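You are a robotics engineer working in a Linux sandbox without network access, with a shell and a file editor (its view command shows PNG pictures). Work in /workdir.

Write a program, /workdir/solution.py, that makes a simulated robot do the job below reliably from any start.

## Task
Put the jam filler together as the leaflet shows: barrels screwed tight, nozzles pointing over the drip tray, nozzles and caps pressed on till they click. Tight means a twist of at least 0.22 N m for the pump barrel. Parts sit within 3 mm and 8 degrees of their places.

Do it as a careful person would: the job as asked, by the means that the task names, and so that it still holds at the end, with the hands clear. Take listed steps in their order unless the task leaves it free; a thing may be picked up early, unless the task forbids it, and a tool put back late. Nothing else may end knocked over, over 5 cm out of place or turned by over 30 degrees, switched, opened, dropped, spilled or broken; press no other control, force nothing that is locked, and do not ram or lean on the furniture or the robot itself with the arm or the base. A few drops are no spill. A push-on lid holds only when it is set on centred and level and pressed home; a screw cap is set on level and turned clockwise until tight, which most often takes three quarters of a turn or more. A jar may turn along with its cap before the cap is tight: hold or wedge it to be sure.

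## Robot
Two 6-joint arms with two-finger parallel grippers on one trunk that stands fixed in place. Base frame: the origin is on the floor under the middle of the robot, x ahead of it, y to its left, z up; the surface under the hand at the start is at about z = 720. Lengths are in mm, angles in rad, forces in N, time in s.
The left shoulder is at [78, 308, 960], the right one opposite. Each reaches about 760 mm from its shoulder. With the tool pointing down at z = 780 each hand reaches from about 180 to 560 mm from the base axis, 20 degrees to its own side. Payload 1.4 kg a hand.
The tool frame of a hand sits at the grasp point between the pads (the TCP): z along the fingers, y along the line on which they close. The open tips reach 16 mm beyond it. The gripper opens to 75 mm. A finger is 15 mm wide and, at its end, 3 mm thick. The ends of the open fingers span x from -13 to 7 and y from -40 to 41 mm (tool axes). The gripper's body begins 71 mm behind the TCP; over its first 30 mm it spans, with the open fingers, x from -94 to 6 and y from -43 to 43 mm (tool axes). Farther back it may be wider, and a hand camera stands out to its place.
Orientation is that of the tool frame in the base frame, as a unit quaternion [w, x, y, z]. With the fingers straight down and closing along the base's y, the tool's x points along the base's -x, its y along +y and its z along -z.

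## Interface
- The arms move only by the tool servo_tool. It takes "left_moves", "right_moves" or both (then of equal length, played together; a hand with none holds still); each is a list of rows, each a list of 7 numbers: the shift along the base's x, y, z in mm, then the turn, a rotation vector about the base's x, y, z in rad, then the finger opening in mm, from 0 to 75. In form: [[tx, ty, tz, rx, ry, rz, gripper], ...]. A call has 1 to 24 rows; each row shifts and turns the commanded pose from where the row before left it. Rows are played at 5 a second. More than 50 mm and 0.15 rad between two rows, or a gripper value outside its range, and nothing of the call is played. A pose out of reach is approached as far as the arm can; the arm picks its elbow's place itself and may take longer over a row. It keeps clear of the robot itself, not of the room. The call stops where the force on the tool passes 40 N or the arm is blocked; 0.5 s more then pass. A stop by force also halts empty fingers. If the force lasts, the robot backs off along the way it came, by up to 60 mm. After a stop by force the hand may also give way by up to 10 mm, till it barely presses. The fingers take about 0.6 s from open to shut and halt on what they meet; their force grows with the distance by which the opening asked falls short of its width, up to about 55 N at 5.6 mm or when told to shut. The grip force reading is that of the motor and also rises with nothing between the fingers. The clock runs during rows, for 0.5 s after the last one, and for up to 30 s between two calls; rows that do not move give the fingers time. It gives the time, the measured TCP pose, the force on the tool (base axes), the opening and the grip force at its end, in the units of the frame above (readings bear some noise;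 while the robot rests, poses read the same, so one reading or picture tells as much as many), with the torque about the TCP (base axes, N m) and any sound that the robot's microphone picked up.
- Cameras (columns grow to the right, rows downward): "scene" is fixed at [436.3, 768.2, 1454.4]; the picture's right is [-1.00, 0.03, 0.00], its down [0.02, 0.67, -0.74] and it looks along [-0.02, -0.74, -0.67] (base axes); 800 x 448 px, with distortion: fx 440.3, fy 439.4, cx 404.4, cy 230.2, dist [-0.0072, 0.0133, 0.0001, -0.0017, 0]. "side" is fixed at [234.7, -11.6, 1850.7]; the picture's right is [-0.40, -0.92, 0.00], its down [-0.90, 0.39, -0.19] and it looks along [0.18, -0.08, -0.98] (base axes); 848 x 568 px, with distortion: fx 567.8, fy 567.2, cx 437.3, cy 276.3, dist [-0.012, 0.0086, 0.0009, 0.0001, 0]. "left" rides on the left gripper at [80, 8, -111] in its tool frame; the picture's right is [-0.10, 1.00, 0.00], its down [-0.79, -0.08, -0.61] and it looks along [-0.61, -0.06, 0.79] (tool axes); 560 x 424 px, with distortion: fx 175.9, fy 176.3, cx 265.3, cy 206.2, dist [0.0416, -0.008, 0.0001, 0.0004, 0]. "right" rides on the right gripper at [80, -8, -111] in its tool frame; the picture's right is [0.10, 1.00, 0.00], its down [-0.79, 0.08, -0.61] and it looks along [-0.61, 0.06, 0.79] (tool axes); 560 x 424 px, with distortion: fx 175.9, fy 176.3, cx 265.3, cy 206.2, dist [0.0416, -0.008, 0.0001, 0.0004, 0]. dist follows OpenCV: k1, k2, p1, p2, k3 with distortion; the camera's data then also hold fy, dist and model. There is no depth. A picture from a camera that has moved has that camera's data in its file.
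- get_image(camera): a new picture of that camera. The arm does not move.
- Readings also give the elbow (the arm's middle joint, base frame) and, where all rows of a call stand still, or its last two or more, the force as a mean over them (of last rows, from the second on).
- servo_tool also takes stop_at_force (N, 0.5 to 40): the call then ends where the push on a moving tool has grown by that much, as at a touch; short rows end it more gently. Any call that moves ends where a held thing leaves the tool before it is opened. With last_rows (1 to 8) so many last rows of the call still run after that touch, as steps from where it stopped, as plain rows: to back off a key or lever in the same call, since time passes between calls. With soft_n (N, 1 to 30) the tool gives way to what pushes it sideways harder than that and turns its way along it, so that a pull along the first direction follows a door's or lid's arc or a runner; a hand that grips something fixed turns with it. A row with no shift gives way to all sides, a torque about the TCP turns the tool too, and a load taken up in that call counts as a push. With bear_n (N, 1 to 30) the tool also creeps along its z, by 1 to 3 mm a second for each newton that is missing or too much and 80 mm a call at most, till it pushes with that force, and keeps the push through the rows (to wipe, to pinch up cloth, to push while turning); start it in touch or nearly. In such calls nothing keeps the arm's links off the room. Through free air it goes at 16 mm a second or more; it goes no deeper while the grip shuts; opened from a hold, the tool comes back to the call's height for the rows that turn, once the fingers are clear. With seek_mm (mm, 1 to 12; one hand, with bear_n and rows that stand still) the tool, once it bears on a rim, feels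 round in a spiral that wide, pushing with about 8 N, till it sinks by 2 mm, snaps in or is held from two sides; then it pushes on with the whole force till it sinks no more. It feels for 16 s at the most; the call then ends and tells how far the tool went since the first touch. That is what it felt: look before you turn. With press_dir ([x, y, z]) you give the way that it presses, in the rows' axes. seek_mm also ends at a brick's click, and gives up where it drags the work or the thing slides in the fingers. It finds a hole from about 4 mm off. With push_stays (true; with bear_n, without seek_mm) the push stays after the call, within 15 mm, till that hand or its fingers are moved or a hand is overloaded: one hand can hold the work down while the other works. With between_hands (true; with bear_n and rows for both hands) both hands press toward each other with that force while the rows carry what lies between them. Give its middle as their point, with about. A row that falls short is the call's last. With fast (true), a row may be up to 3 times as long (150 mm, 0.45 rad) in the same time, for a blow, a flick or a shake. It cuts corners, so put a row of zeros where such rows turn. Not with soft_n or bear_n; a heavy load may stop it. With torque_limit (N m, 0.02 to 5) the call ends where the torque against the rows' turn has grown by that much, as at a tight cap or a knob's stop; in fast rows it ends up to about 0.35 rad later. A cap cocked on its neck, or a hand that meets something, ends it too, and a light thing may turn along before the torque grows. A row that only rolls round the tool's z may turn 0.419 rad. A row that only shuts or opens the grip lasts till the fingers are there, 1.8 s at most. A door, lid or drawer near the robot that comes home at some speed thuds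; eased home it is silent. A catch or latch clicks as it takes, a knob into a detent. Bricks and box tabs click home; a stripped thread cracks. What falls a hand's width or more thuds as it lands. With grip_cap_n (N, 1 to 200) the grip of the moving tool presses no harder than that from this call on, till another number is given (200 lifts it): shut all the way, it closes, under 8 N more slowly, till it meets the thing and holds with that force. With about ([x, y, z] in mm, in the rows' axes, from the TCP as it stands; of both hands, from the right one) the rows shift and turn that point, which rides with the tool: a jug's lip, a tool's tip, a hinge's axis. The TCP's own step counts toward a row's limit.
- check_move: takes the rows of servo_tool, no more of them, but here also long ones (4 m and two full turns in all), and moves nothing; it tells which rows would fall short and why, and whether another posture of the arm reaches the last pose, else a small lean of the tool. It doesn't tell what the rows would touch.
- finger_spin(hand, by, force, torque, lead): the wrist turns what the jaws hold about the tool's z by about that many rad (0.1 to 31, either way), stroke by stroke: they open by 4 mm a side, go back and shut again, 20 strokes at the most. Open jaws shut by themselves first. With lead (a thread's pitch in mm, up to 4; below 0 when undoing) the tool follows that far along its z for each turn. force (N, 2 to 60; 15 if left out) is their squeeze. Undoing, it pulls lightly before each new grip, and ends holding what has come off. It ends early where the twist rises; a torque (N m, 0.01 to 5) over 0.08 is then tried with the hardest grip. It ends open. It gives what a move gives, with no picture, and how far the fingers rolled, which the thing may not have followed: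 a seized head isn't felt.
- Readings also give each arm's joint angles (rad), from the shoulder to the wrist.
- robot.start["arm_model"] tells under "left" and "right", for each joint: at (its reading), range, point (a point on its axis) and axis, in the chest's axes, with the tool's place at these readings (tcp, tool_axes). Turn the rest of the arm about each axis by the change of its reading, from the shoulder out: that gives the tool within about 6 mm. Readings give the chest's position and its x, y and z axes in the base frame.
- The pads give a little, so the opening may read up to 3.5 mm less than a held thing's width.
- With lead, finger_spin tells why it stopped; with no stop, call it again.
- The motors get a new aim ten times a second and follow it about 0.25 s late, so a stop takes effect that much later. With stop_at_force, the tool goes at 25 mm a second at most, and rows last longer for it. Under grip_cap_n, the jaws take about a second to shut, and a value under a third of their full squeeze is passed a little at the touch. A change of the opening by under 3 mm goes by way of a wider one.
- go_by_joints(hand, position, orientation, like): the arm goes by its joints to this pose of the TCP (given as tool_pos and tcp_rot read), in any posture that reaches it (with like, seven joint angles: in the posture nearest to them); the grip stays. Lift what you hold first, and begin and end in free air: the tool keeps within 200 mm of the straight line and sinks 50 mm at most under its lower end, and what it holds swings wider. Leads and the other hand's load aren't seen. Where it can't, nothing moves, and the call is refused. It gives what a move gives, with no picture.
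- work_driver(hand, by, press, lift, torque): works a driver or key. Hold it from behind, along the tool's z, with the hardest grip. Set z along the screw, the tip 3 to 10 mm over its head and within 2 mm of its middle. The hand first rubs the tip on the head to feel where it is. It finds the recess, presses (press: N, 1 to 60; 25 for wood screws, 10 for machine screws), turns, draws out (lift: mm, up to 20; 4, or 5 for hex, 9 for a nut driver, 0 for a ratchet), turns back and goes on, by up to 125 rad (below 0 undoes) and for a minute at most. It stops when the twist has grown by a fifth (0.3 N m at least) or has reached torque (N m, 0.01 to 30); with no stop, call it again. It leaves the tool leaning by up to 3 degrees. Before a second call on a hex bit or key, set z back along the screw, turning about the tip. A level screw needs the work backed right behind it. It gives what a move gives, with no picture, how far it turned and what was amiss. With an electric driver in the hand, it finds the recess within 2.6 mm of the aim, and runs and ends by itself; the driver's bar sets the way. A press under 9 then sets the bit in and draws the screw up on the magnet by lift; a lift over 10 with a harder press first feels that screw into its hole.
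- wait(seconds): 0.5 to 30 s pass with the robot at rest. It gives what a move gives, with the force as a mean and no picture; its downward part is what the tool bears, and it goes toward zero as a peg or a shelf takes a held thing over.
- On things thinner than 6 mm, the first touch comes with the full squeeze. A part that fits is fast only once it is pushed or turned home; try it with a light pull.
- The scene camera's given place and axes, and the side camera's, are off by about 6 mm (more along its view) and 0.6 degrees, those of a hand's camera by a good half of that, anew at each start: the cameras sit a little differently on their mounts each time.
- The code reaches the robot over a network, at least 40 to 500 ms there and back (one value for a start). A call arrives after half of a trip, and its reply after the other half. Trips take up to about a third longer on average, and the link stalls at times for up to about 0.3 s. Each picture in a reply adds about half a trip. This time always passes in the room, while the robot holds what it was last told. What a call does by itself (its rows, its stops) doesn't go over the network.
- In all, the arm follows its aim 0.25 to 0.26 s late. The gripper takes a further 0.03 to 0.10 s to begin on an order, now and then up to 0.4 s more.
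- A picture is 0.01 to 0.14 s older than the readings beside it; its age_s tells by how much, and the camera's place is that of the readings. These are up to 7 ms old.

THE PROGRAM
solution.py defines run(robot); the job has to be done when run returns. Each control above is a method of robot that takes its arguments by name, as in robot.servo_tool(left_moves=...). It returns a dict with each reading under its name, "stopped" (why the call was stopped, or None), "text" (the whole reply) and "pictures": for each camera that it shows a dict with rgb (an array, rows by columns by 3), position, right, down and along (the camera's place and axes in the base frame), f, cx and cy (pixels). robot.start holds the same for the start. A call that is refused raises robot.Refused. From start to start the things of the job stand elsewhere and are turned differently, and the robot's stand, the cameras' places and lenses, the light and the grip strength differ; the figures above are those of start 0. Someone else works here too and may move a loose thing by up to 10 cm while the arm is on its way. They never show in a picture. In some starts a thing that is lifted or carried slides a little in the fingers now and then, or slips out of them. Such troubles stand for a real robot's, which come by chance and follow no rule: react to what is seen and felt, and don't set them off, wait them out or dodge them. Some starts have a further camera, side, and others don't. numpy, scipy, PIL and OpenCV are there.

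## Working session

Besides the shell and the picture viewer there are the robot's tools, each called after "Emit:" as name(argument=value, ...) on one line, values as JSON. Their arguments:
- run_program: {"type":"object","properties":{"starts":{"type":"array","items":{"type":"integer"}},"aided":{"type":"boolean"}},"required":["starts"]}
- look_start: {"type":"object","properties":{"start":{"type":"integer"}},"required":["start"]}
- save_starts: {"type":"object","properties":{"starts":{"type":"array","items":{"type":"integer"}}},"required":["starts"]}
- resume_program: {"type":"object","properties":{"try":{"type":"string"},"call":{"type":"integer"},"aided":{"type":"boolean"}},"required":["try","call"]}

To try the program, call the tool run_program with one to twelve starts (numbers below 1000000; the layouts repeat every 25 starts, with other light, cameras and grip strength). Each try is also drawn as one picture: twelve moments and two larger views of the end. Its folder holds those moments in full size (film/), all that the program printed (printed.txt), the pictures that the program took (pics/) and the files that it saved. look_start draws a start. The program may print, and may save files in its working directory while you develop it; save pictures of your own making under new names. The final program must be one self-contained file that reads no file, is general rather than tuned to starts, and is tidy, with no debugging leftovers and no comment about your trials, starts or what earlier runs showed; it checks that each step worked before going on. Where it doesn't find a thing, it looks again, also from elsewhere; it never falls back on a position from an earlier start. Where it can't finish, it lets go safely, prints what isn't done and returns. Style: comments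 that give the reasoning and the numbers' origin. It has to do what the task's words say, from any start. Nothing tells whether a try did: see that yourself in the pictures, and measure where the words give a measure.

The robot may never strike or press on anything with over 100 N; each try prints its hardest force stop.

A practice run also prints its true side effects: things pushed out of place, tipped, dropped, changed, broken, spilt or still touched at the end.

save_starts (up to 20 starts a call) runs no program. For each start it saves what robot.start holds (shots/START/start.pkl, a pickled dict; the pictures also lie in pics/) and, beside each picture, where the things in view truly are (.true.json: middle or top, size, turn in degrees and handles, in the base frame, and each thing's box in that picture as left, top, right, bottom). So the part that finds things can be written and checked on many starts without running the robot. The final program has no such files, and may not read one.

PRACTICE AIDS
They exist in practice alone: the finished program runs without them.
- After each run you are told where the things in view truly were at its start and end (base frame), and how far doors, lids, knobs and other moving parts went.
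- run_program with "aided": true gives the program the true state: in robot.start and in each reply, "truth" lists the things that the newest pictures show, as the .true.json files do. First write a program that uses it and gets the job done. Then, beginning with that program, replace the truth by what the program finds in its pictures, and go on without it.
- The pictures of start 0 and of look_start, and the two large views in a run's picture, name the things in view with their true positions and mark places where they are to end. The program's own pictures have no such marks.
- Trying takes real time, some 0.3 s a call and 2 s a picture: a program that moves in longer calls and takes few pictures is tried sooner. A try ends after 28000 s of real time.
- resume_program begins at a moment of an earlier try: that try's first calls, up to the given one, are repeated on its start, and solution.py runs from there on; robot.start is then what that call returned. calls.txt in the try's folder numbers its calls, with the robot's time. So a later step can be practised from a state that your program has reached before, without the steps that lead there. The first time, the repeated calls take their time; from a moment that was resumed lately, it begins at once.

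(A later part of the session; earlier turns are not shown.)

Emit:
run_program(starts=[112,113,114,115,116,117,118,119,121,122,123,124], aided=true)

```text
start 112: the program ran to its end; ended at 369 s after 232 calls; force stops 0; side effects: none; picture: runs/020_start112/film.png
truly, at the start (base frame, mm): drip tray middle [359.0, -162.0, 729.0], turned -94.0 degrees; pump valve middle [598.0, 349.0, 730.0], turned -34.0 degrees; seal ring middle [420.0, 286.0, 724.0], turned -79.0 degrees; piston middle [671.0, 200.0, 769.0], turned 83.0 degrees; pump valve middle [684.0, 254.0, 730.0], turned -56.0 degrees; seal ring middle [637.0, 421.0, 724.0], turned 50.0 degrees; piston middle [687.0, 46.0, 769.0], turned 163.0 degrees; push bar middle [337.0, 135.0, 732.0], turned -78.0 degrees; jam hopper middle [651.0, -134.0, 787.0], turned -87.0 degrees; follower plate middle [453.0, -110.0, 750.0], turned -88.0 degrees; hopper lid middle [456.0, 509.0, 736.0], turned -137.0 degrees; pump barrel middle [550.0, 280.0, 755.0], turned 175.0 degrees; piston cap middle [350.0, 295.0, 731.0], turned 59.0 degrees; filling nozzle middle [547.0, -83.0, 747.0], turned -87.0 degrees; pump barrel middle [458.0, 386.0, 755.0], turned 110.0 degrees; piston cap middle [430.0, -204.0, 731.0], turned -35.0 degrees
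truly, at the end (base frame, mm): drip tray middle [425.0, 99.0, 740.0], turned -90.0 degrees; pump valve middle [611.0, 278.0, 730.0], turned -35.0 degrees; seal ring middle [420.0, 286.0, 724.0], turned -79.0 degrees; piston middle [671.0, 200.0, 769.0], turned 83.0 degrees; pump valve middle [684.0, 254.0, 730.0], turned -56.0 degrees; seal ring middle [637.0, 421.0, 724.0], turned 50.0 degrees; piston middle [687.0, 46.0, 769.0], turned 163.0 degrees; push bar middle [337.0, 135.0, 732.0], turned -78.0 degrees; jam hopper middle [651.0, -134.0, 787.0], turned -87.0 degrees; follower plate middle [453.0, -110.0, 750.0], turned -88.0 degrees; hopper lid middle [456.0, 509.0, 736.0], turned -137.0 degrees; pump barrel middle [550.0, 280.0, 755.0], turned 175.0 degrees; piston cap middle [350.0, 295.0, 731.0], turned 59.0 degrees; filling nozzle middle [448.0, 79.0, 784.0], turned -92.0 degrees; pump barrel middle [458.0, 386.0, 755.0], turned 110.0 degrees; piston cap middle [430.0, -204.0, 731.0], turned -35.0 degrees
valve: the valve isn't where it was
valve: the valve isn't where it was
valve: the valve isn't where it was
valve: the valve isn't where it was
valve: the valve isn't where it was
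valve: the valve isn't where it was
valve: the valve isn't where it was
valve: the valve isn't where it was
Not done: valve, valve, ring, ring, barrel, barrel, piston, piston, bar, cap, cap, hopper, follower, lid

start 113: the program ran to its end; ended at 1136 s after 845 calls; force stops 0; side effects: none; picture: runs/020_start113/film.png
truly, at the start (base frame, mm): drip tray middle [317.0, -274.0, 729.0], turned -53.0 degrees; pump valve middle [432.0, 66.0, 730.0], turned 125.0 degrees; seal ring middle [316.0, 132.0, 724.0], turned -151.0 degrees; piston middle [621.0, -186.0, 769.0], turned 154.0 degrees; pump valve middle [551.0, 122.0, 730.0], turned -4.0 degrees; seal ring middle [626.0, 61.0, 724.0], turned -85.0 degrees; piston middle [554.0, 184.0, 769.0], turned 10.0 degrees; push bar middle [301.0, -73.0, 732.0], turned -98.0 degrees; jam hopper middle [580.0, -320.0, 787.0], turned -90.0 degrees; follower plate middle [377.0, -464.0, 750.0], turned -17.0 degrees; hopper lid middle [447.0, 251.0, 736.0], turned 169.0 degrees; pump barrel middle [287.0, 209.0, 755.0], turned -85.0 degrees; piston cap middle [514.0, 61.0, 731.0], turned 112.0 degrees; filling nozzle middle [478.0, -265.0, 747.0], turned -90.0 degrees; pump barrel middle [602.0, 308.0, 755.0], turned 176.0 degrees; piston cap middle [409.0, -271.0, 731.0], turned 165.0 degrees
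truly, at the end (base frame, mm): drip tray middle [376.0, -101.0, 740.0], turned -90.0 degrees; pump valve middle [465.0, -41.0, 775.0], turned -168.0 degrees; seal ring middle [464.0, -40.0, 769.0], turned 134.0 degrees; piston middle [465.0, -160.0, 836.0], turned 155.0 degrees; pump valve middle [464.0, -159.0, 775.0], turned -34.0 degrees; seal ring middle [464.0, -159.0, 769.0], turned -107.0 degrees; piston middle [464.0, -40.0, 836.0], turned -12.0 degrees; push bar middle [464.0, -100.0, 874.0], turned -90.0 degrees; jam hopper middle [537.0, -100.0, 824.0], turned -60.0 degrees; follower plate middle [535.0, -101.0, 841.0], turned 30.0 degrees; hopper lid middle [537.0, -100.0, 891.0], turned 139.0 degrees; pump barrel middle [465.0, -40.0, 808.0], turned -95.0 degrees; piston cap middle [465.0, -160.0, 881.0], turned 89.0 degrees; filling nozzle middle [398.0, -122.0, 784.0], turned -91.0 degrees; pump barrel middle [465.0, -160.0, 808.0], turned 105.0 degrees; piston cap middle [464.0, -40.0, 881.0], turned -180.0 degrees
valve: the right hand can't reach there
follower: the follower isn't where it was
follower: the right hand can't reach there

start 114: the program ran to its end; ended at 1236 s after 719 calls; force stops 0; side effects: none; picture: runs/020_start114/film.png
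truly, at the start (base frame, mm): drip tray middle [449.0, -236.0, 729.0], turned -15.0 degrees; pump valve middle [458.0, 354.0, 730.0], turned -165.0 degrees; seal ring middle [310.0, 482.0, 724.0], turned 24.0 degrees; piston middle [635.0, 133.0, 769.0], turned -94.0 degrees; pump valve middle [296.0, 240.0, 730.0], turned -79.0 degrees; seal ring middle [402.0, 362.0, 724.0], turned -96.0 degrees; piston middle [637.0, 260.0, 769.0], turned -62.0 degrees; push bar middle [298.0, 121.0, 732.0], turned -77.0 degrees; jam hopper middle [601.0, -81.0, 787.0], turned -83.0 degrees; follower plate middle [371.0, -77.0, 750.0], turned -85.0 degrees; hopper lid middle [550.0, 604.0, 736.0], turned 176.0 degrees; pump barrel middle [349.0, 295.0, 755.0], turned 179.0 degrees; piston cap middle [457.0, 494.0, 731.0], turned -14.0 degrees; filling nozzle middle [493.0, -39.0, 747.0], turned -83.0 degrees; pump barrel middle [587.0, 452.0, 755.0], turned 136.0 degrees; piston cap middle [357.0, 6.0, 731.0], turned -171.0 degrees
truly, at the end (base frame, mm): drip tray middle [376.0, 149.0, 740.0], turned -90.0 degrees; pump valve middle [466.0, 209.0, 775.0], turned 172.0 degrees; seal ring middle [465.0, 89.0, 769.0], turned -37.0 degrees; piston middle [464.0, 89.0, 836.0], turned -123.0 degrees; pump valve middle [465.0, 89.0, 775.0], turned -64.0 degrees; seal ring middle [464.0, 210.0, 769.0], turned -119.0 degrees; piston middle [464.0, 210.0, 836.0], turned -93.0 degrees; push bar middle [465.0, 149.0, 874.0], turned -90.0 degrees; jam hopper middle [538.0, 149.0, 824.0], turned -56.0 degrees; follower plate middle [537.0, 150.0, 841.0], turned -48.0 degrees; hopper lid middle [538.0, 149.0, 891.0], turned 123.0 degrees; pump barrel middle [465.0, 210.0, 808.0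], turned 142.0 degrees; piston cap middle [464.0, 89.0, 881.0], turned -73.0 degrees; filling nozzle middle [398.0, 172.0, 784.0], turned -91.0 degrees; pump barrel middle [465.0, 90.0, 808.0], turned 83.0 degrees; piston cap middle [464.0, 210.0, 881.0], turned -141.0 degrees
bar: the bar isn't where it was

start 115: the program ran to its end; ended at 438 s after 269 calls; force stops 0; side effects: filler valve1 is still touched; picture: runs/020_start115/film.png
truly, at the start (base frame, mm): drip tray middle [331.0, -120.0, 729.0], turned -64.0 degrees; pump valve middle [641.0, 201.0, 730.0], turned -88.0 degrees; seal ring middle [343.0, 471.0, 724.0], turned -50.0 degrees; piston middle [512.0, 256.0, 769.0], turned 70.0 degrees; pump valve middle [306.0, 335.0, 730.0], turned -73.0 degrees; seal ring middle [393.0, 245.0, 724.0], turned -159.0 degrees; piston middle [592.0, 358.0, 769.0], turned -120.0 degrees; push bar middle [272.0, 158.0, 732.0], turned 78.0 degrees; jam hopper middle [580.0, -120.0, 787.0], turned -90.0 degrees; follower plate middle [495.0, -310.0, 750.0], turned 73.0 degrees; hopper lid middle [458.0, 529.0, 736.0], turned 23.0 degrees; pump barrel middle [392.0, 325.0, 755.0], turned 92.0 degrees; piston cap middle [514.0, 435.0, 731.0], turned -111.0 degrees; filling nozzle middle [478.0, -65.0, 747.0], turned -90.0 degrees; pump barrel middle [483.0, 342.0, 755.0], turned -102.0 degrees; piston cap middle [310.0, -20.0, 731.0], turned 87.0 degrees
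truly, at the end (base frame, mm): drip tray middle [376.0, 101.0, 740.0], turned -90.0 degrees; pump valve middle [641.0, 201.0, 730.0], turned -88.0 degrees; seal ring middle [343.0, 471.0, 724.0], turned -50.0 degrees; piston middle [512.0, 256.0, 769.0], turned 70.0 degrees; pump valve middle [246.0, 334.0, 1025.0], turned -124.0 degrees; seal ring middle [393.0, 245.0, 724.0], turned -159.0 degrees; piston middle [592.0, 358.0, 769.0], turned -120.0 degrees; push bar middle [272.0, 158.0, 732.0], turned 78.0 degrees; jam hopper middle [580.0, -120.0, 787.0], turned -90.0 degrees; follower plate middle [495.0, -310.0, 750.0], turned 73.0 degrees; hopper lid middle [458.0, 529.0, 736.0], turned 23.0 degrees; pump barrel middle [392.0, 325.0, 755.0], turned 92.0 degrees; piston cap middle [514.0, 435.0, 731.0], turned -111.0 degrees; filling nozzle middle [398.0, 123.0, 784.0], turned -91.0 degrees; pump barrel middle [483.0, 342.0, 755.0], turned -102.0 degrees; piston cap middle [310.0, -20.0, 731.0], turned 87.0 degrees
nozzle: the cap isn't where it was
valve: the left hand met something
valve: the valve can't be set in as it is held
valve: there is no room to put the valve down
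valve: the valve can't be set in as it is held
valve: there is no room to put the valve down
valve: the valve can't be set in as it is held
valve: there is no room to put the valve down
valve: the valve can't be set in as it is held
Not done: valve, valve, ring, ring, barrel, barrel, piston, piston, bar, cap, cap, hopper, follower, lid

start 116: the program ran to its end; ended at 1298 s after 855 calls; force stops 0; side effects: none; picture: runs/020_start116/film.png
truly, at the start (base frame, mm): drip tray middle [320.0, -268.0, 729.0], turned 118.0 degrees; pump valve middle [313.0, 363.0, 730.0], turned 146.0 degrees; seal ring middle [492.0, 236.0, 724.0], turned 121.0 degrees; piston middle [510.0, 313.0, 769.0], turned -106.0 degrees; pump valve middle [273.0, 240.0, 730.0], turned -102.0 degrees; seal ring middle [389.0, 287.0, 724.0], turned -98.0 degrees; piston middle [324.0, 297.0, 769.0], turned -34.0 degrees; push bar middle [284.0, 49.0, 732.0], turned -82.0 degrees; jam hopper middle [600.0, -165.0, 787.0], turned -84.0 degrees; follower plate middle [353.0, -136.0, 750.0], turned 36.0 degrees; hopper lid middle [410.0, 393.0, 736.0], turned -90.0 degrees; pump barrel middle [415.0, 489.0, 755.0], turned 56.0 degrees; piston cap middle [353.0, 214.0, 731.0], turned -69.0 degrees; filling nozzle middle [493.0, -122.0, 747.0], turned -84.0 degrees; pump barrel middle [619.0, 285.0, 755.0], turned 122.0 degrees; piston cap middle [407.0, -342.0, 731.0], turned 12.0 degrees
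truly, at the end (base frame, mm): drip tray middle [375.0, 50.0, 740.0], turned 90.0 degrees; pump valve middle [465.0, 111.0, 775.0], turned -180.0 degrees; seal ring middle [465.0, -10.0, 769.0], turned 91.0 degrees; piston middle [464.0, -10.0, 836.0], turned -136.0 degrees; pump valve middle [465.0, -9.0, 775.0], turned -87.0 degrees; seal ring middle [466.0, 111.0, 769.0], turned -122.0 degrees; piston middle [465.0, 110.0, 836.0], turned -64.0 degrees; push bar middle [465.0, 50.0, 874.0], turned -90.0 degrees; jam hopper middle [537.0, 50.0, 824.0], turned -66.0 degrees; follower plate middle [536.0, 52.0, 841.0], turned 67.0 degrees; hopper lid middle [536.0, 50.0, 891.0], turned -128.0 degrees; pump barrel middle [465.0, 110.0, 808.0], turned -4.0 degrees; piston cap middle [465.0, 110.0, 881.0], turned -84.0 degrees; filling nozzle middle [398.0, 73.0, 784.0], turned -93.0 degrees; pump barrel middle [465.0, -10.0, 808.0], turned 52.0 degrees; piston cap middle [464.0, -10.0, 881.0], turned 58.0 degrees
valve: the left hand can't reach there
valve: the left hand met something
valve: the left hand can't reach there

start 117: the program ran to its end; ended at 955 s after 738 calls; force stops 0; side effects: none; picture: runs/020_start117/film.png
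truly, at the start (base frame, mm): drip tray middle [380.0, -115.0, 729.0], turned -80.0 degrees; pump valve middle [361.0, -15.0, 730.0], turned 171.0 degrees; seal ring middle [677.0, 449.0, 724.0], turned 133.0 degrees; piston middle [665.0, 219.0, 769.0], turned 103.0 degrees; pump valve middle [661.0, 281.0, 730.0], turned -27.0 degrees; seal ring middle [388.0, 361.0, 724.0], turned -58.0 degrees; piston middle [399.0, 253.0, 769.0], turned -45.0 degrees; push bar middle [362.0, 107.0, 732.0], turned 89.0 degrees; jam hopper middle [636.0, -118.0, 787.0], turned -85.0 degrees; follower plate middle [417.0, -276.0, 750.0], turned -155.0 degrees; hopper lid middle [457.0, 464.0, 736.0], turned -83.0 degrees; pump barrel middle [545.0, 336.0, 755.0], turned -166.0 degrees; piston cap middle [313.0, 150.0, 731.0], turned -164.0 degrees; filling nozzle middle [530.0, -72.0, 747.0], turned -85.0 degrees; pump barrel middle [362.0, 500.0, 755.0], turned 86.0 degrees; piston cap middle [453.0, -94.0, 731.0], turned 58.0 degrees
truly, at the end (base frame, mm): drip tray middle [425.0, 101.0, 740.0], turned -90.0 degrees; pump valve middle [515.0, 161.0, 775.0], turned -158.0 degrees; seal ring middle [514.0, 40.0, 769.0], turned 95.0 degrees; piston middle [515.0, 40.0, 836.0], turned 81.0 degrees; pump valve middle [515.0, 40.0, 775.0], turned -56.0 degrees; seal ring middle [514.0, 161.0, 769.0], turned -81.0 degrees; piston middle [514.0, 161.0, 836.0], turned -36.0 degrees; push bar middle [514.0, 100.0, 874.0], turned 90.0 degrees; jam hopper middle [588.0, 101.0, 824.0], turned -74.0 degrees; follower plate middle [589.0, 102.0, 841.0], turned -125.0 degrees; hopper lid middle [588.0, 100.0, 891.0], turned -128.0 degrees; pump barrel middle [515.0, 160.0, 808.0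], turned 62.0 degrees; piston cap middle [514.0, 161.0, 881.0], turned -141.0 degrees; filling nozzle middle [448.0, 78.0, 784.0], turned -91.0 degrees; pump barrel middle [515.0, 40.0, 808.0], turned 12.0 degrees; piston cap middle [515.0, 40.0, 881.0], turned 96.0 degrees

start 118: the program ran to its end; ended at 592 s after 364 calls; force stops 0; side effects: none; picture: runs/020_start118/film.png
truly, at the start (base frame, mm): drip tray middle [287.0, -248.0, 729.0], turned -90.0 degrees; pump valve middle [417.0, 145.0, 730.0], turned 179.0 degrees; seal ring middle [290.0, 242.0, 724.0], turned -76.0 degrees; piston middle [635.0, -8.0, 769.0], turned 133.0 degrees; pump valve middle [366.0, 294.0, 730.0], turned 83.0 degrees; seal ring middle [684.0, 227.0, 724.0], turned 168.0 degrees; piston middle [571.0, 404.0, 769.0], turned -123.0 degrees; push bar middle [294.0, 8.0, 732.0], turned -91.0 degrees; jam hopper middle [592.0, -256.0, 787.0], turned -100.0 degrees; follower plate middle [406.0, -214.0, 750.0], turned -86.0 degrees; hopper lid middle [438.0, 394.0, 736.0], turned 109.0 degrees; pump barrel middle [489.0, 188.0, 755.0], turned -9.0 degrees; piston cap middle [608.0, 157.0, 731.0], turned 144.0 degrees; filling nozzle middle [502.0, -184.0, 747.0], turned -100.0 degrees; pump barrel middle [407.0, 221.0, 755.0], turned 157.0 degrees; piston cap middle [299.0, -124.0, 731.0], turned -21.0 degrees
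truly, at the end (base frame, mm): drip tray middle [375.0, 1.0, 740.0], turned -90.0 degrees; pump valve middle [464.0, 60.0, 775.0], turned 177.0 degrees; seal ring middle [290.0, 242.0, 724.0], turned -76.0 degrees; piston middle [635.0, -8.0, 769.0], turned 133.0 degrees; pump valve middle [466.0, -60.0, 775.0], turned 37.0 degrees; seal ring middle [684.0, 227.0, 724.0], turned 168.0 degrees; piston middle [571.0, 404.0, 769.0], turned -123.0 degrees; push bar middle [294.0, 8.0, 732.0], turned -91.0 degrees; jam hopper middle [592.0, -256.0, 787.0], turned -100.0 degrees; follower plate middle [406.0, -214.0, 750.0], turned -86.0 degrees; hopper lid middle [438.0, 394.0, 736.0], turned 109.0 degrees; pump barrel middle [489.0, 188.0, 755.0], turned -9.0 degrees; piston cap middle [608.0, 157.0, 731.0], turned 144.0 degrees; filling nozzle middle [398.0, -22.0, 784.0], turned -90.0 degrees; pump barrel middle [459.0, 273.0, 755.0], turned 157.0 degrees; piston cap middle [299.0, -124.0, 731.0], turned -21.0 degrees
valve: the barrel isn't where it was
valve: the left hand met something
ring: the left hand met something
ring: the left hand met something
ring: the left hand met something
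ring: the left hand met something
ring: the left hand met something
ring: the left hand met something
ring: the left hand met something
ring: the left hand met something
Not done: ring, ring, barrel, barrel, piston, piston, bar, cap, cap, hopper, follower, lid

start 119: the program ran to its end; ended at 792 s after 333 calls; force stops 0; side effects: none; picture: runs/020_start119/film.png
truly, at the start (base frame, mm): drip tray middle [473.0, -378.0, 729.0], turned 20.0 degrees; pump valve middle [373.0, -147.0, 730.0], turned 78.0 degrees; seal ring middle [331.0, 155.0, 724.0], turned 106.0 degrees; piston middle [595.0, 230.0, 769.0], turned 6.0 degrees; pump valve middle [625.0, 60.0, 730.0], turned 26.0 degrees; seal ring middle [418.0, 187.0, 724.0], turned -85.0 degrees; piston middle [292.0, 257.0, 769.0], turned -63.0 degrees; push bar middle [284.0, -54.0, 732.0], turned 111.0 degrees; jam hopper middle [594.0, -208.0, 787.0], turned -91.0 degrees; follower plate middle [336.0, -236.0, 750.0], turned -70.0 degrees; hopper lid middle [543.0, 431.0, 736.0], turned -16.0 degrees; pump barrel middle [515.0, 208.0, 755.0], turned 40.0 degrees; piston cap middle [416.0, 432.0, 731.0], turned 109.0 degrees; filling nozzle middle [494.0, -151.0, 747.0], turned -91.0 degrees; pump barrel middle [396.0, 311.0, 755.0], turned 3.0 degrees; piston cap middle [343.0, -321.0, 731.0], turned 36.0 degrees
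truly, at the end (base frame, mm): drip tray middle [375.0, 1.0, 740.0], turned 90.0 degrees; pump valve middle [275.0, -221.0, 730.0], turned 102.0 degrees; seal ring middle [331.0, 155.0, 724.0], turned 106.0 degrees; piston middle [595.0, 230.0, 769.0], turned 6.0 degrees; pump valve middle [625.0, 60.0, 730.0], turned 26.0 degrees; seal ring middle [418.0, 187.0, 724.0], turned -85.0 degrees; piston middle [292.0, 257.0, 769.0], turned -63.0 degrees; push bar middle [278.0, -57.0, 732.0], turned 106.0 degrees; jam hopper middle [903.0, -313.0, 766.0], turned 178.0 degrees; follower plate middle [299.0, -293.0, 750.0], turned -73.0 degrees; hopper lid middle [543.0, 431.0, 736.0], turned -16.0 degrees; pump barrel middle [515.0, 208.0, 755.0], turned 40.0 degrees; piston cap middle [416.0, 432.0, 731.0], turned 109.0 degrees; filling nozzle middle [387.0, -172.0, 740.0], turned 78.0 degrees; pump barrel middle [396.0, 311.0, 755.0], turned 3.0 degrees; piston cap middle [341.0, -322.0, 731.0], turned 33.0 degrees
nozzle: the right hand met something
nozzle: the right hand met something
nozzle: the right hand met something
nozzle: the right hand met something
nozzle: the right hand met something
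nozzle: the right hand met something
nozzle: the right hand met something
nozzle: the right hand met something
Not done: nozzle, valve, valve, ring, ring, barrel, barrel, piston, piston, bar, cap, cap, hopper, follower, lid

start 121: the program ran to its end; ended at 1091 s after 806 calls; force stops 0; side effects: none; picture: runs/020_start121/film.png
truly, at the start (base frame, mm): drip tray middle [361.0, -173.0, 729.0], turned -77.0 degrees; pump valve middle [652.0, 441.0, 730.0], turned 122.0 degrees; seal ring middle [419.0, 199.0, 724.0], turned 109.0 degrees; piston middle [680.0, 333.0, 769.0], turned 90.0 degrees; pump valve middle [677.0, 167.0, 730.0], turned -145.0 degrees; seal ring middle [491.0, 335.0, 724.0], turned -40.0 degrees; piston middle [589.0, 351.0, 769.0], turned 154.0 degrees; push bar middle [334.0, 98.0, 732.0], turned -88.0 degrees; jam hopper middle [634.0, -181.0, 787.0], turned -94.0 degrees; follower plate middle [376.0, -317.0, 750.0], turned 174.0 degrees; hopper lid middle [380.0, 307.0, 736.0], turned -82.0 degrees; pump barrel middle [574.0, 259.0, 755.0], turned -76.0 degrees; piston cap middle [349.0, 219.0, 731.0], turned 176.0 degrees; filling nozzle middle [536.0, -118.0, 747.0], turned -94.0 degrees; pump barrel middle [548.0, 537.0, 755.0], turned -129.0 degrees; piston cap middle [440.0, -156.0, 731.0], turned -13.0 degrees
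truly, at the end (base frame, mm): drip tray middle [425.0, 50.0, 740.0], turned -90.0 degrees; pump valve middle [515.0, -9.0, 775.0], turned 88.0 degrees; seal ring middle [514.0, -9.0, 769.0], turned 93.0 degrees; piston middle [514.0, -10.0, 836.0], turned 52.0 degrees; pump valve middle [515.0, 110.0, 775.0], turned -160.0 degrees; seal ring middle [516.0, 110.0, 769.0], turned -61.0 degrees; piston middle [514.0, 110.0, 836.0], turned 147.0 degrees; push bar middle [514.0, 50.0, 874.0], turned -90.0 degrees; jam hopper middle [588.0, 50.0, 824.0], turned -76.0 degrees; follower plate middle [587.0, 50.0, 841.0], turned -163.0 degrees; hopper lid middle [587.0, 50.0, 891.0], turned -105.0 degrees; pump barrel middle [515.0, 110.0, 808.0], turned -97.0 degrees; piston cap middle [514.0, 110.0, 881.0], turned -169.0 degrees; filling nozzle middle [448.0, 28.0, 784.0], turned -90.0 degrees; pump barrel middle [515.0, -10.0, 808.0], turned 149.0 degrees; piston cap middle [514.0, -10.0, 881.0], turned -12.0 degrees
valve: the valve isn't where it was
valve: the valve doesn't sit in its place
barrel: the barrel slipped out of the fingers
bar: the bar slipped out of the fingers
hopper: the hopper doesn't sit in its place
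hopper: the hopper isn't where it was

start 122: the program ran to its end; ended at 515 s after 413 calls; force stops 2, the hardest at 60 N; side effects: none; picture: runs/020_start122/film.png
truly, at the start (base frame, mm): drip tray middle [407.0, -192.0, 729.0], turned -101.0 degrees; pump valve middle [515.0, 332.0, 730.0], turned -92.0 degrees; seal ring middle [451.0, 359.0, 724.0], turned -74.0 degrees; piston middle [732.0, 210.0, 769.0], turned -175.0 degrees; pump valve middle [451.0, 432.0, 730.0], turned -35.0 degrees; seal ring middle [370.0, 258.0, 724.0], turned -127.0 degrees; piston middle [564.0, 256.0, 769.0], turned -67.0 degrees; push bar middle [376.0, 70.0, 732.0], turned 96.0 degrees; jam hopper middle [679.0, -160.0, 787.0], turned -95.0 degrees; follower plate middle [511.0, -313.0, 750.0], turned 74.0 degrees; hopper lid middle [612.0, 421.0, 736.0], turned 22.0 degrees; pump barrel middle [648.0, 262.0, 755.0], turned -55.0 degrees; piston cap middle [440.0, 246.0, 731.0], turned -81.0 degrees; filling nozzle middle [583.0, -97.0, 747.0], turned -95.0 degrees; pump barrel middle [745.0, 378.0, 755.0], turned -131.0 degrees; piston cap middle [385.0, -80.0, 731.0], turned -2.0 degrees
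truly, at the end (base frame, mm): drip tray middle [477.0, 51.0, 740.0], turned -90.0 degrees; pump valve middle [564.0, -10.0, 775.0], turned -130.0 degrees; seal ring middle [398.0, 393.0, 724.0], turned -74.0 degrees; piston middle [732.0, 210.0, 769.0], turned -175.0 degrees; pump valve middle [564.0, 110.0, 775.0], turned -79.0 degrees; seal ring middle [566.0, 110.0, 769.0], turned -143.0 degrees; piston middle [564.0, 256.0, 769.0], turned -67.0 degrees; push bar middle [376.0, 70.0, 732.0], turned 96.0 degrees; jam hopper middle [679.0, -160.0, 787.0], turned -95.0 degrees; follower plate middle [511.0, -313.0, 750.0], turned 74.0 degrees; hopper lid middle [612.0, 421.0, 736.0], turned 22.0 degrees; pump barrel middle [648.0, 262.0, 755.0], turned -55.0 degrees; piston cap middle [440.0, 246.0, 731.0], turned -81.0 degrees; filling nozzle middle [498.0, 28.0, 784.0], turned -90.0 degrees; pump barrel middle [745.0, 378.0, 755.0], turned -131.0 degrees; piston cap middle [385.0, -80.0, 731.0], turned -2.0 degrees
ring: the left hand met something
ring: the left hand met something
ring: the left hand met something
ring: the left hand met something
ring: the left hand met something
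ring: the left hand met something
ring: the left hand met something
ring: the left hand met something
Not done: ring, barrel, barrel, piston, piston, bar, cap, cap, hopper, follower, lid

start 123: the program ran to its end; ended at 1103 s after 857 calls; force stops 0; side effects: none; picture: runs/020_start123/film.png
truly, at the start (base frame, mm): drip tray middle [312.0, -208.0, 729.0], turned -91.0 degrees; pump valve middle [358.0, 203.0, 730.0], turned 137.0 degrees; seal ring middle [580.0, 190.0, 724.0], turned -179.0 degrees; piston middle [506.0, 146.0, 769.0], turned -164.0 degrees; pump valve middle [648.0, 209.0, 730.0], turned -89.0 degrees; seal ring middle [297.0, 164.0, 724.0], turned -178.0 degrees; piston middle [647.0, 64.0, 769.0], turned 166.0 degrees; push bar middle [283.0, 34.0, 732.0], turned -89.0 degrees; jam hopper middle [601.0, -261.0, 787.0], turned -95.0 degrees; follower plate middle [398.0, -185.0, 750.0], turned -95.0 degrees; hopper lid middle [392.0, 421.0, 736.0], turned -166.0 degrees; pump barrel middle [293.0, 243.0, 755.0], turned -25.0 degrees; piston cap middle [630.0, -85.0, 731.0], turned -64.0 degrees; filling nozzle middle [504.0, -198.0, 747.0], turned -95.0 degrees; pump barrel middle [602.0, 332.0, 755.0], turned -97.0 degrees; piston cap middle [371.0, -363.0, 731.0], turned 114.0 degrees
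truly, at the end (base frame, mm): drip tray middle [377.0, 0.0, 740.0], turned -90.0 degrees; pump valve middle [465.0, 59.0, 775.0], turned -166.0 degrees; seal ring middle [464.0, -60.0, 769.0], turned 151.0 degrees; piston middle [465.0, 59.0, 836.0], turned 142.0 degrees; pump valve middle [465.0, -61.0, 775.0], turned -126.0 degrees; seal ring middle [464.0, 60.0, 769.0], turned -155.0 degrees; piston middle [465.0, -60.0, 836.0], turned 135.0 degrees; push bar middle [465.0, -1.0, 874.0], turned -90.0 degrees; jam hopper middle [538.0, 0.0, 824.0], turned -68.0 degrees; follower plate middle [537.0, -1.0, 841.0], turned -80.0 degrees; hopper lid middle [537.0, -1.0, 891.0], turned 142.0 degrees; pump barrel middle [465.0, 60.0, 808.0], turned -134.0 degrees; piston cap middle [465.0, -60.0, 881.0], turned -49.0 degrees; filling nozzle middle [398.0, -22.0, 785.0], turned -89.0 degrees; pump barrel middle [465.0, -60.0, 808.0], turned 80.0 degrees; piston cap middle [465.0, 59.0, 881.0], turned 165.0 degrees
valve: the left hand can't reach there
ring: the ring isn't where it was

start 124: the program crashed; ended at 331 s after 257 calls; force stops 0; side effects: none; picture: runs/020_start124/film.png
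truly, at the start (base frame, mm): drip tray middle [295.0, -247.0, 729.0], turned -90.0 degrees; pump valve middle [649.0, 190.0, 730.0], turned -173.0 degrees; seal ring middle [501.0, 412.0, 724.0], turned 24.0 degrees; piston middle [371.0, 199.0, 769.0], turned -76.0 degrees; pump valve middle [424.0, 177.0, 730.0], turned 101.0 degrees; seal ring middle [297.0, 221.0, 724.0], turned -156.0 degrees; piston middle [625.0, 97.0, 769.0], turned 81.0 degrees; push bar middle [298.0, 18.0, 732.0], turned -87.0 degrees; jam hopper middle [602.0, -245.0, 787.0], turned -96.0 degrees; follower plate middle [398.0, -252.0, 750.0], turned -85.0 degrees; hopper lid middle [352.0, 403.0, 736.0], turned -21.0 degrees; pump barrel middle [561.0, 270.0, 755.0], turned 41.0 degrees; piston cap middle [474.0, 264.0, 731.0], turned 28.0 degrees; filling nozzle middle [507.0, -179.0, 747.0], turned -96.0 degrees; pump barrel middle [518.0, 196.0, 755.0], turned -93.0 degrees; piston cap middle [268.0, -145.0, 731.0], turned 171.0 degrees
truly, at the end (base frame, mm): drip tray middle [378.0, -1.0, 740.0], turned -90.0 degrees; pump valve middle [466.0, -60.0, 775.0], turned 128.0 degrees; seal ring middle [465.0, 61.0, 769.0], turned -21.0 degrees; piston middle [371.0, 199.0, 769.0], turned -76.0 degrees; pump valve middle [465.0, 60.0, 775.0], turned -25.0 degrees; seal ring middle [297.0, 221.0, 724.0], turned -156.0 degrees; piston middle [625.0, 97.0, 769.0], turned 81.0 degrees; push bar middle [298.0, 18.0, 732.0], turned -87.0 degrees; jam hopper middle [602.0, -245.0, 787.0], turned -96.0 degrees; follower plate middle [398.0, -252.0, 750.0], turned -85.0 degrees; hopper lid middle [352.0, 403.0, 736.0], turned -21.0 degrees; pump barrel middle [561.0, 270.0, 755.0],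 turned 41.0 degrees; piston cap middle [474.0, 264.0, 731.0], turned 28.0 degrees; filling nozzle middle [398.0, -22.0, 784.0], turned -90.0 degrees; pump barrel middle [518.0, 196.0, 755.0], turned -93.0 degrees; piston cap middle [268.0, -145.0, 731.0], turned 171.0 degrees
valve: the left hand can't reach there
ring: the right hand met something
Traceback (most recent call last):
  File "solution.py", line 5, in run
    job=Job(Tap(robot)); job.run(); job.arms.robot.log('END',len(job.fitted),'cpu',time.process_time())
                         ~~~~~~~^^
  File "/workdir/src/m8_job.py", line 377, in run
    if not self.carry_out(step):
           ~~~~~~~~~~~~~~^^^^^^
  File "/workdir/src/m8_job.py", line 348, in carry_out
    self.recover(step, trouble)
    ~~~~~~~~~~~~^^^^^^^^^^^^^^^
  File "/workdir/src/m8_job.py", line 333, in recover
    self.sight.survey(near, [(s.kind, self.place(s, s.seat)) for s in vacant])
    ~~~~~~~~~~~~~~~~~^^^^^^^^^^^^^^^^^^^^^^^^^^^^^^^^^^^^^^^^^^^^^^^^^^^^^^^^^
  File "/workdir/src/m7_sight.py", line 129, in survey
    arms.park(hand)
    ~~~~~~~~~^^^^^^
  File "/workdir/src/m6_arms.py", line 168, in park
    self.cross(hand, park_pose(hand))
    ~~~~~~~~~~^^^^^^^^^^^^^^^^^^^^^^^
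  File "/workdir/src/m6_arms.py", line 162, in cross
    if self.follow(hand, list(corners[1:]), opening=opening):
       ~~~~~~~~~~~^^^^^^^^^^^^^^^^^^^^^^^^^^^^^^^^^^^^^^^^^^
  File "/workdir/src/m6_arms.py", line 85, in follow
    return self.play(hand, poses, **options)
           ~~~~~~~~~^^^^^^^^^^^^^^^^^^^^^^^^
  File "/workdir/src/m6_arms.py", line 59, in play
    self.note(self.robot.servo_tool(**{hand + "_moves": rows}, **options))
              ~~~~~~~~~~~~~~~~~~~~~^^^^^^^^^^^^^^^^^^^^^^^^^^^^^^^^^^^^^^
  File "/workdir/dev/rig.py", line 13, in call
    r=getattr(s.r,name)(**k); s.n+=1; pickle.dump((name,k,s.slim(r)),s.f); s.f.flush()
Refused: row 1 steps farther than a row can; nothing moved
```

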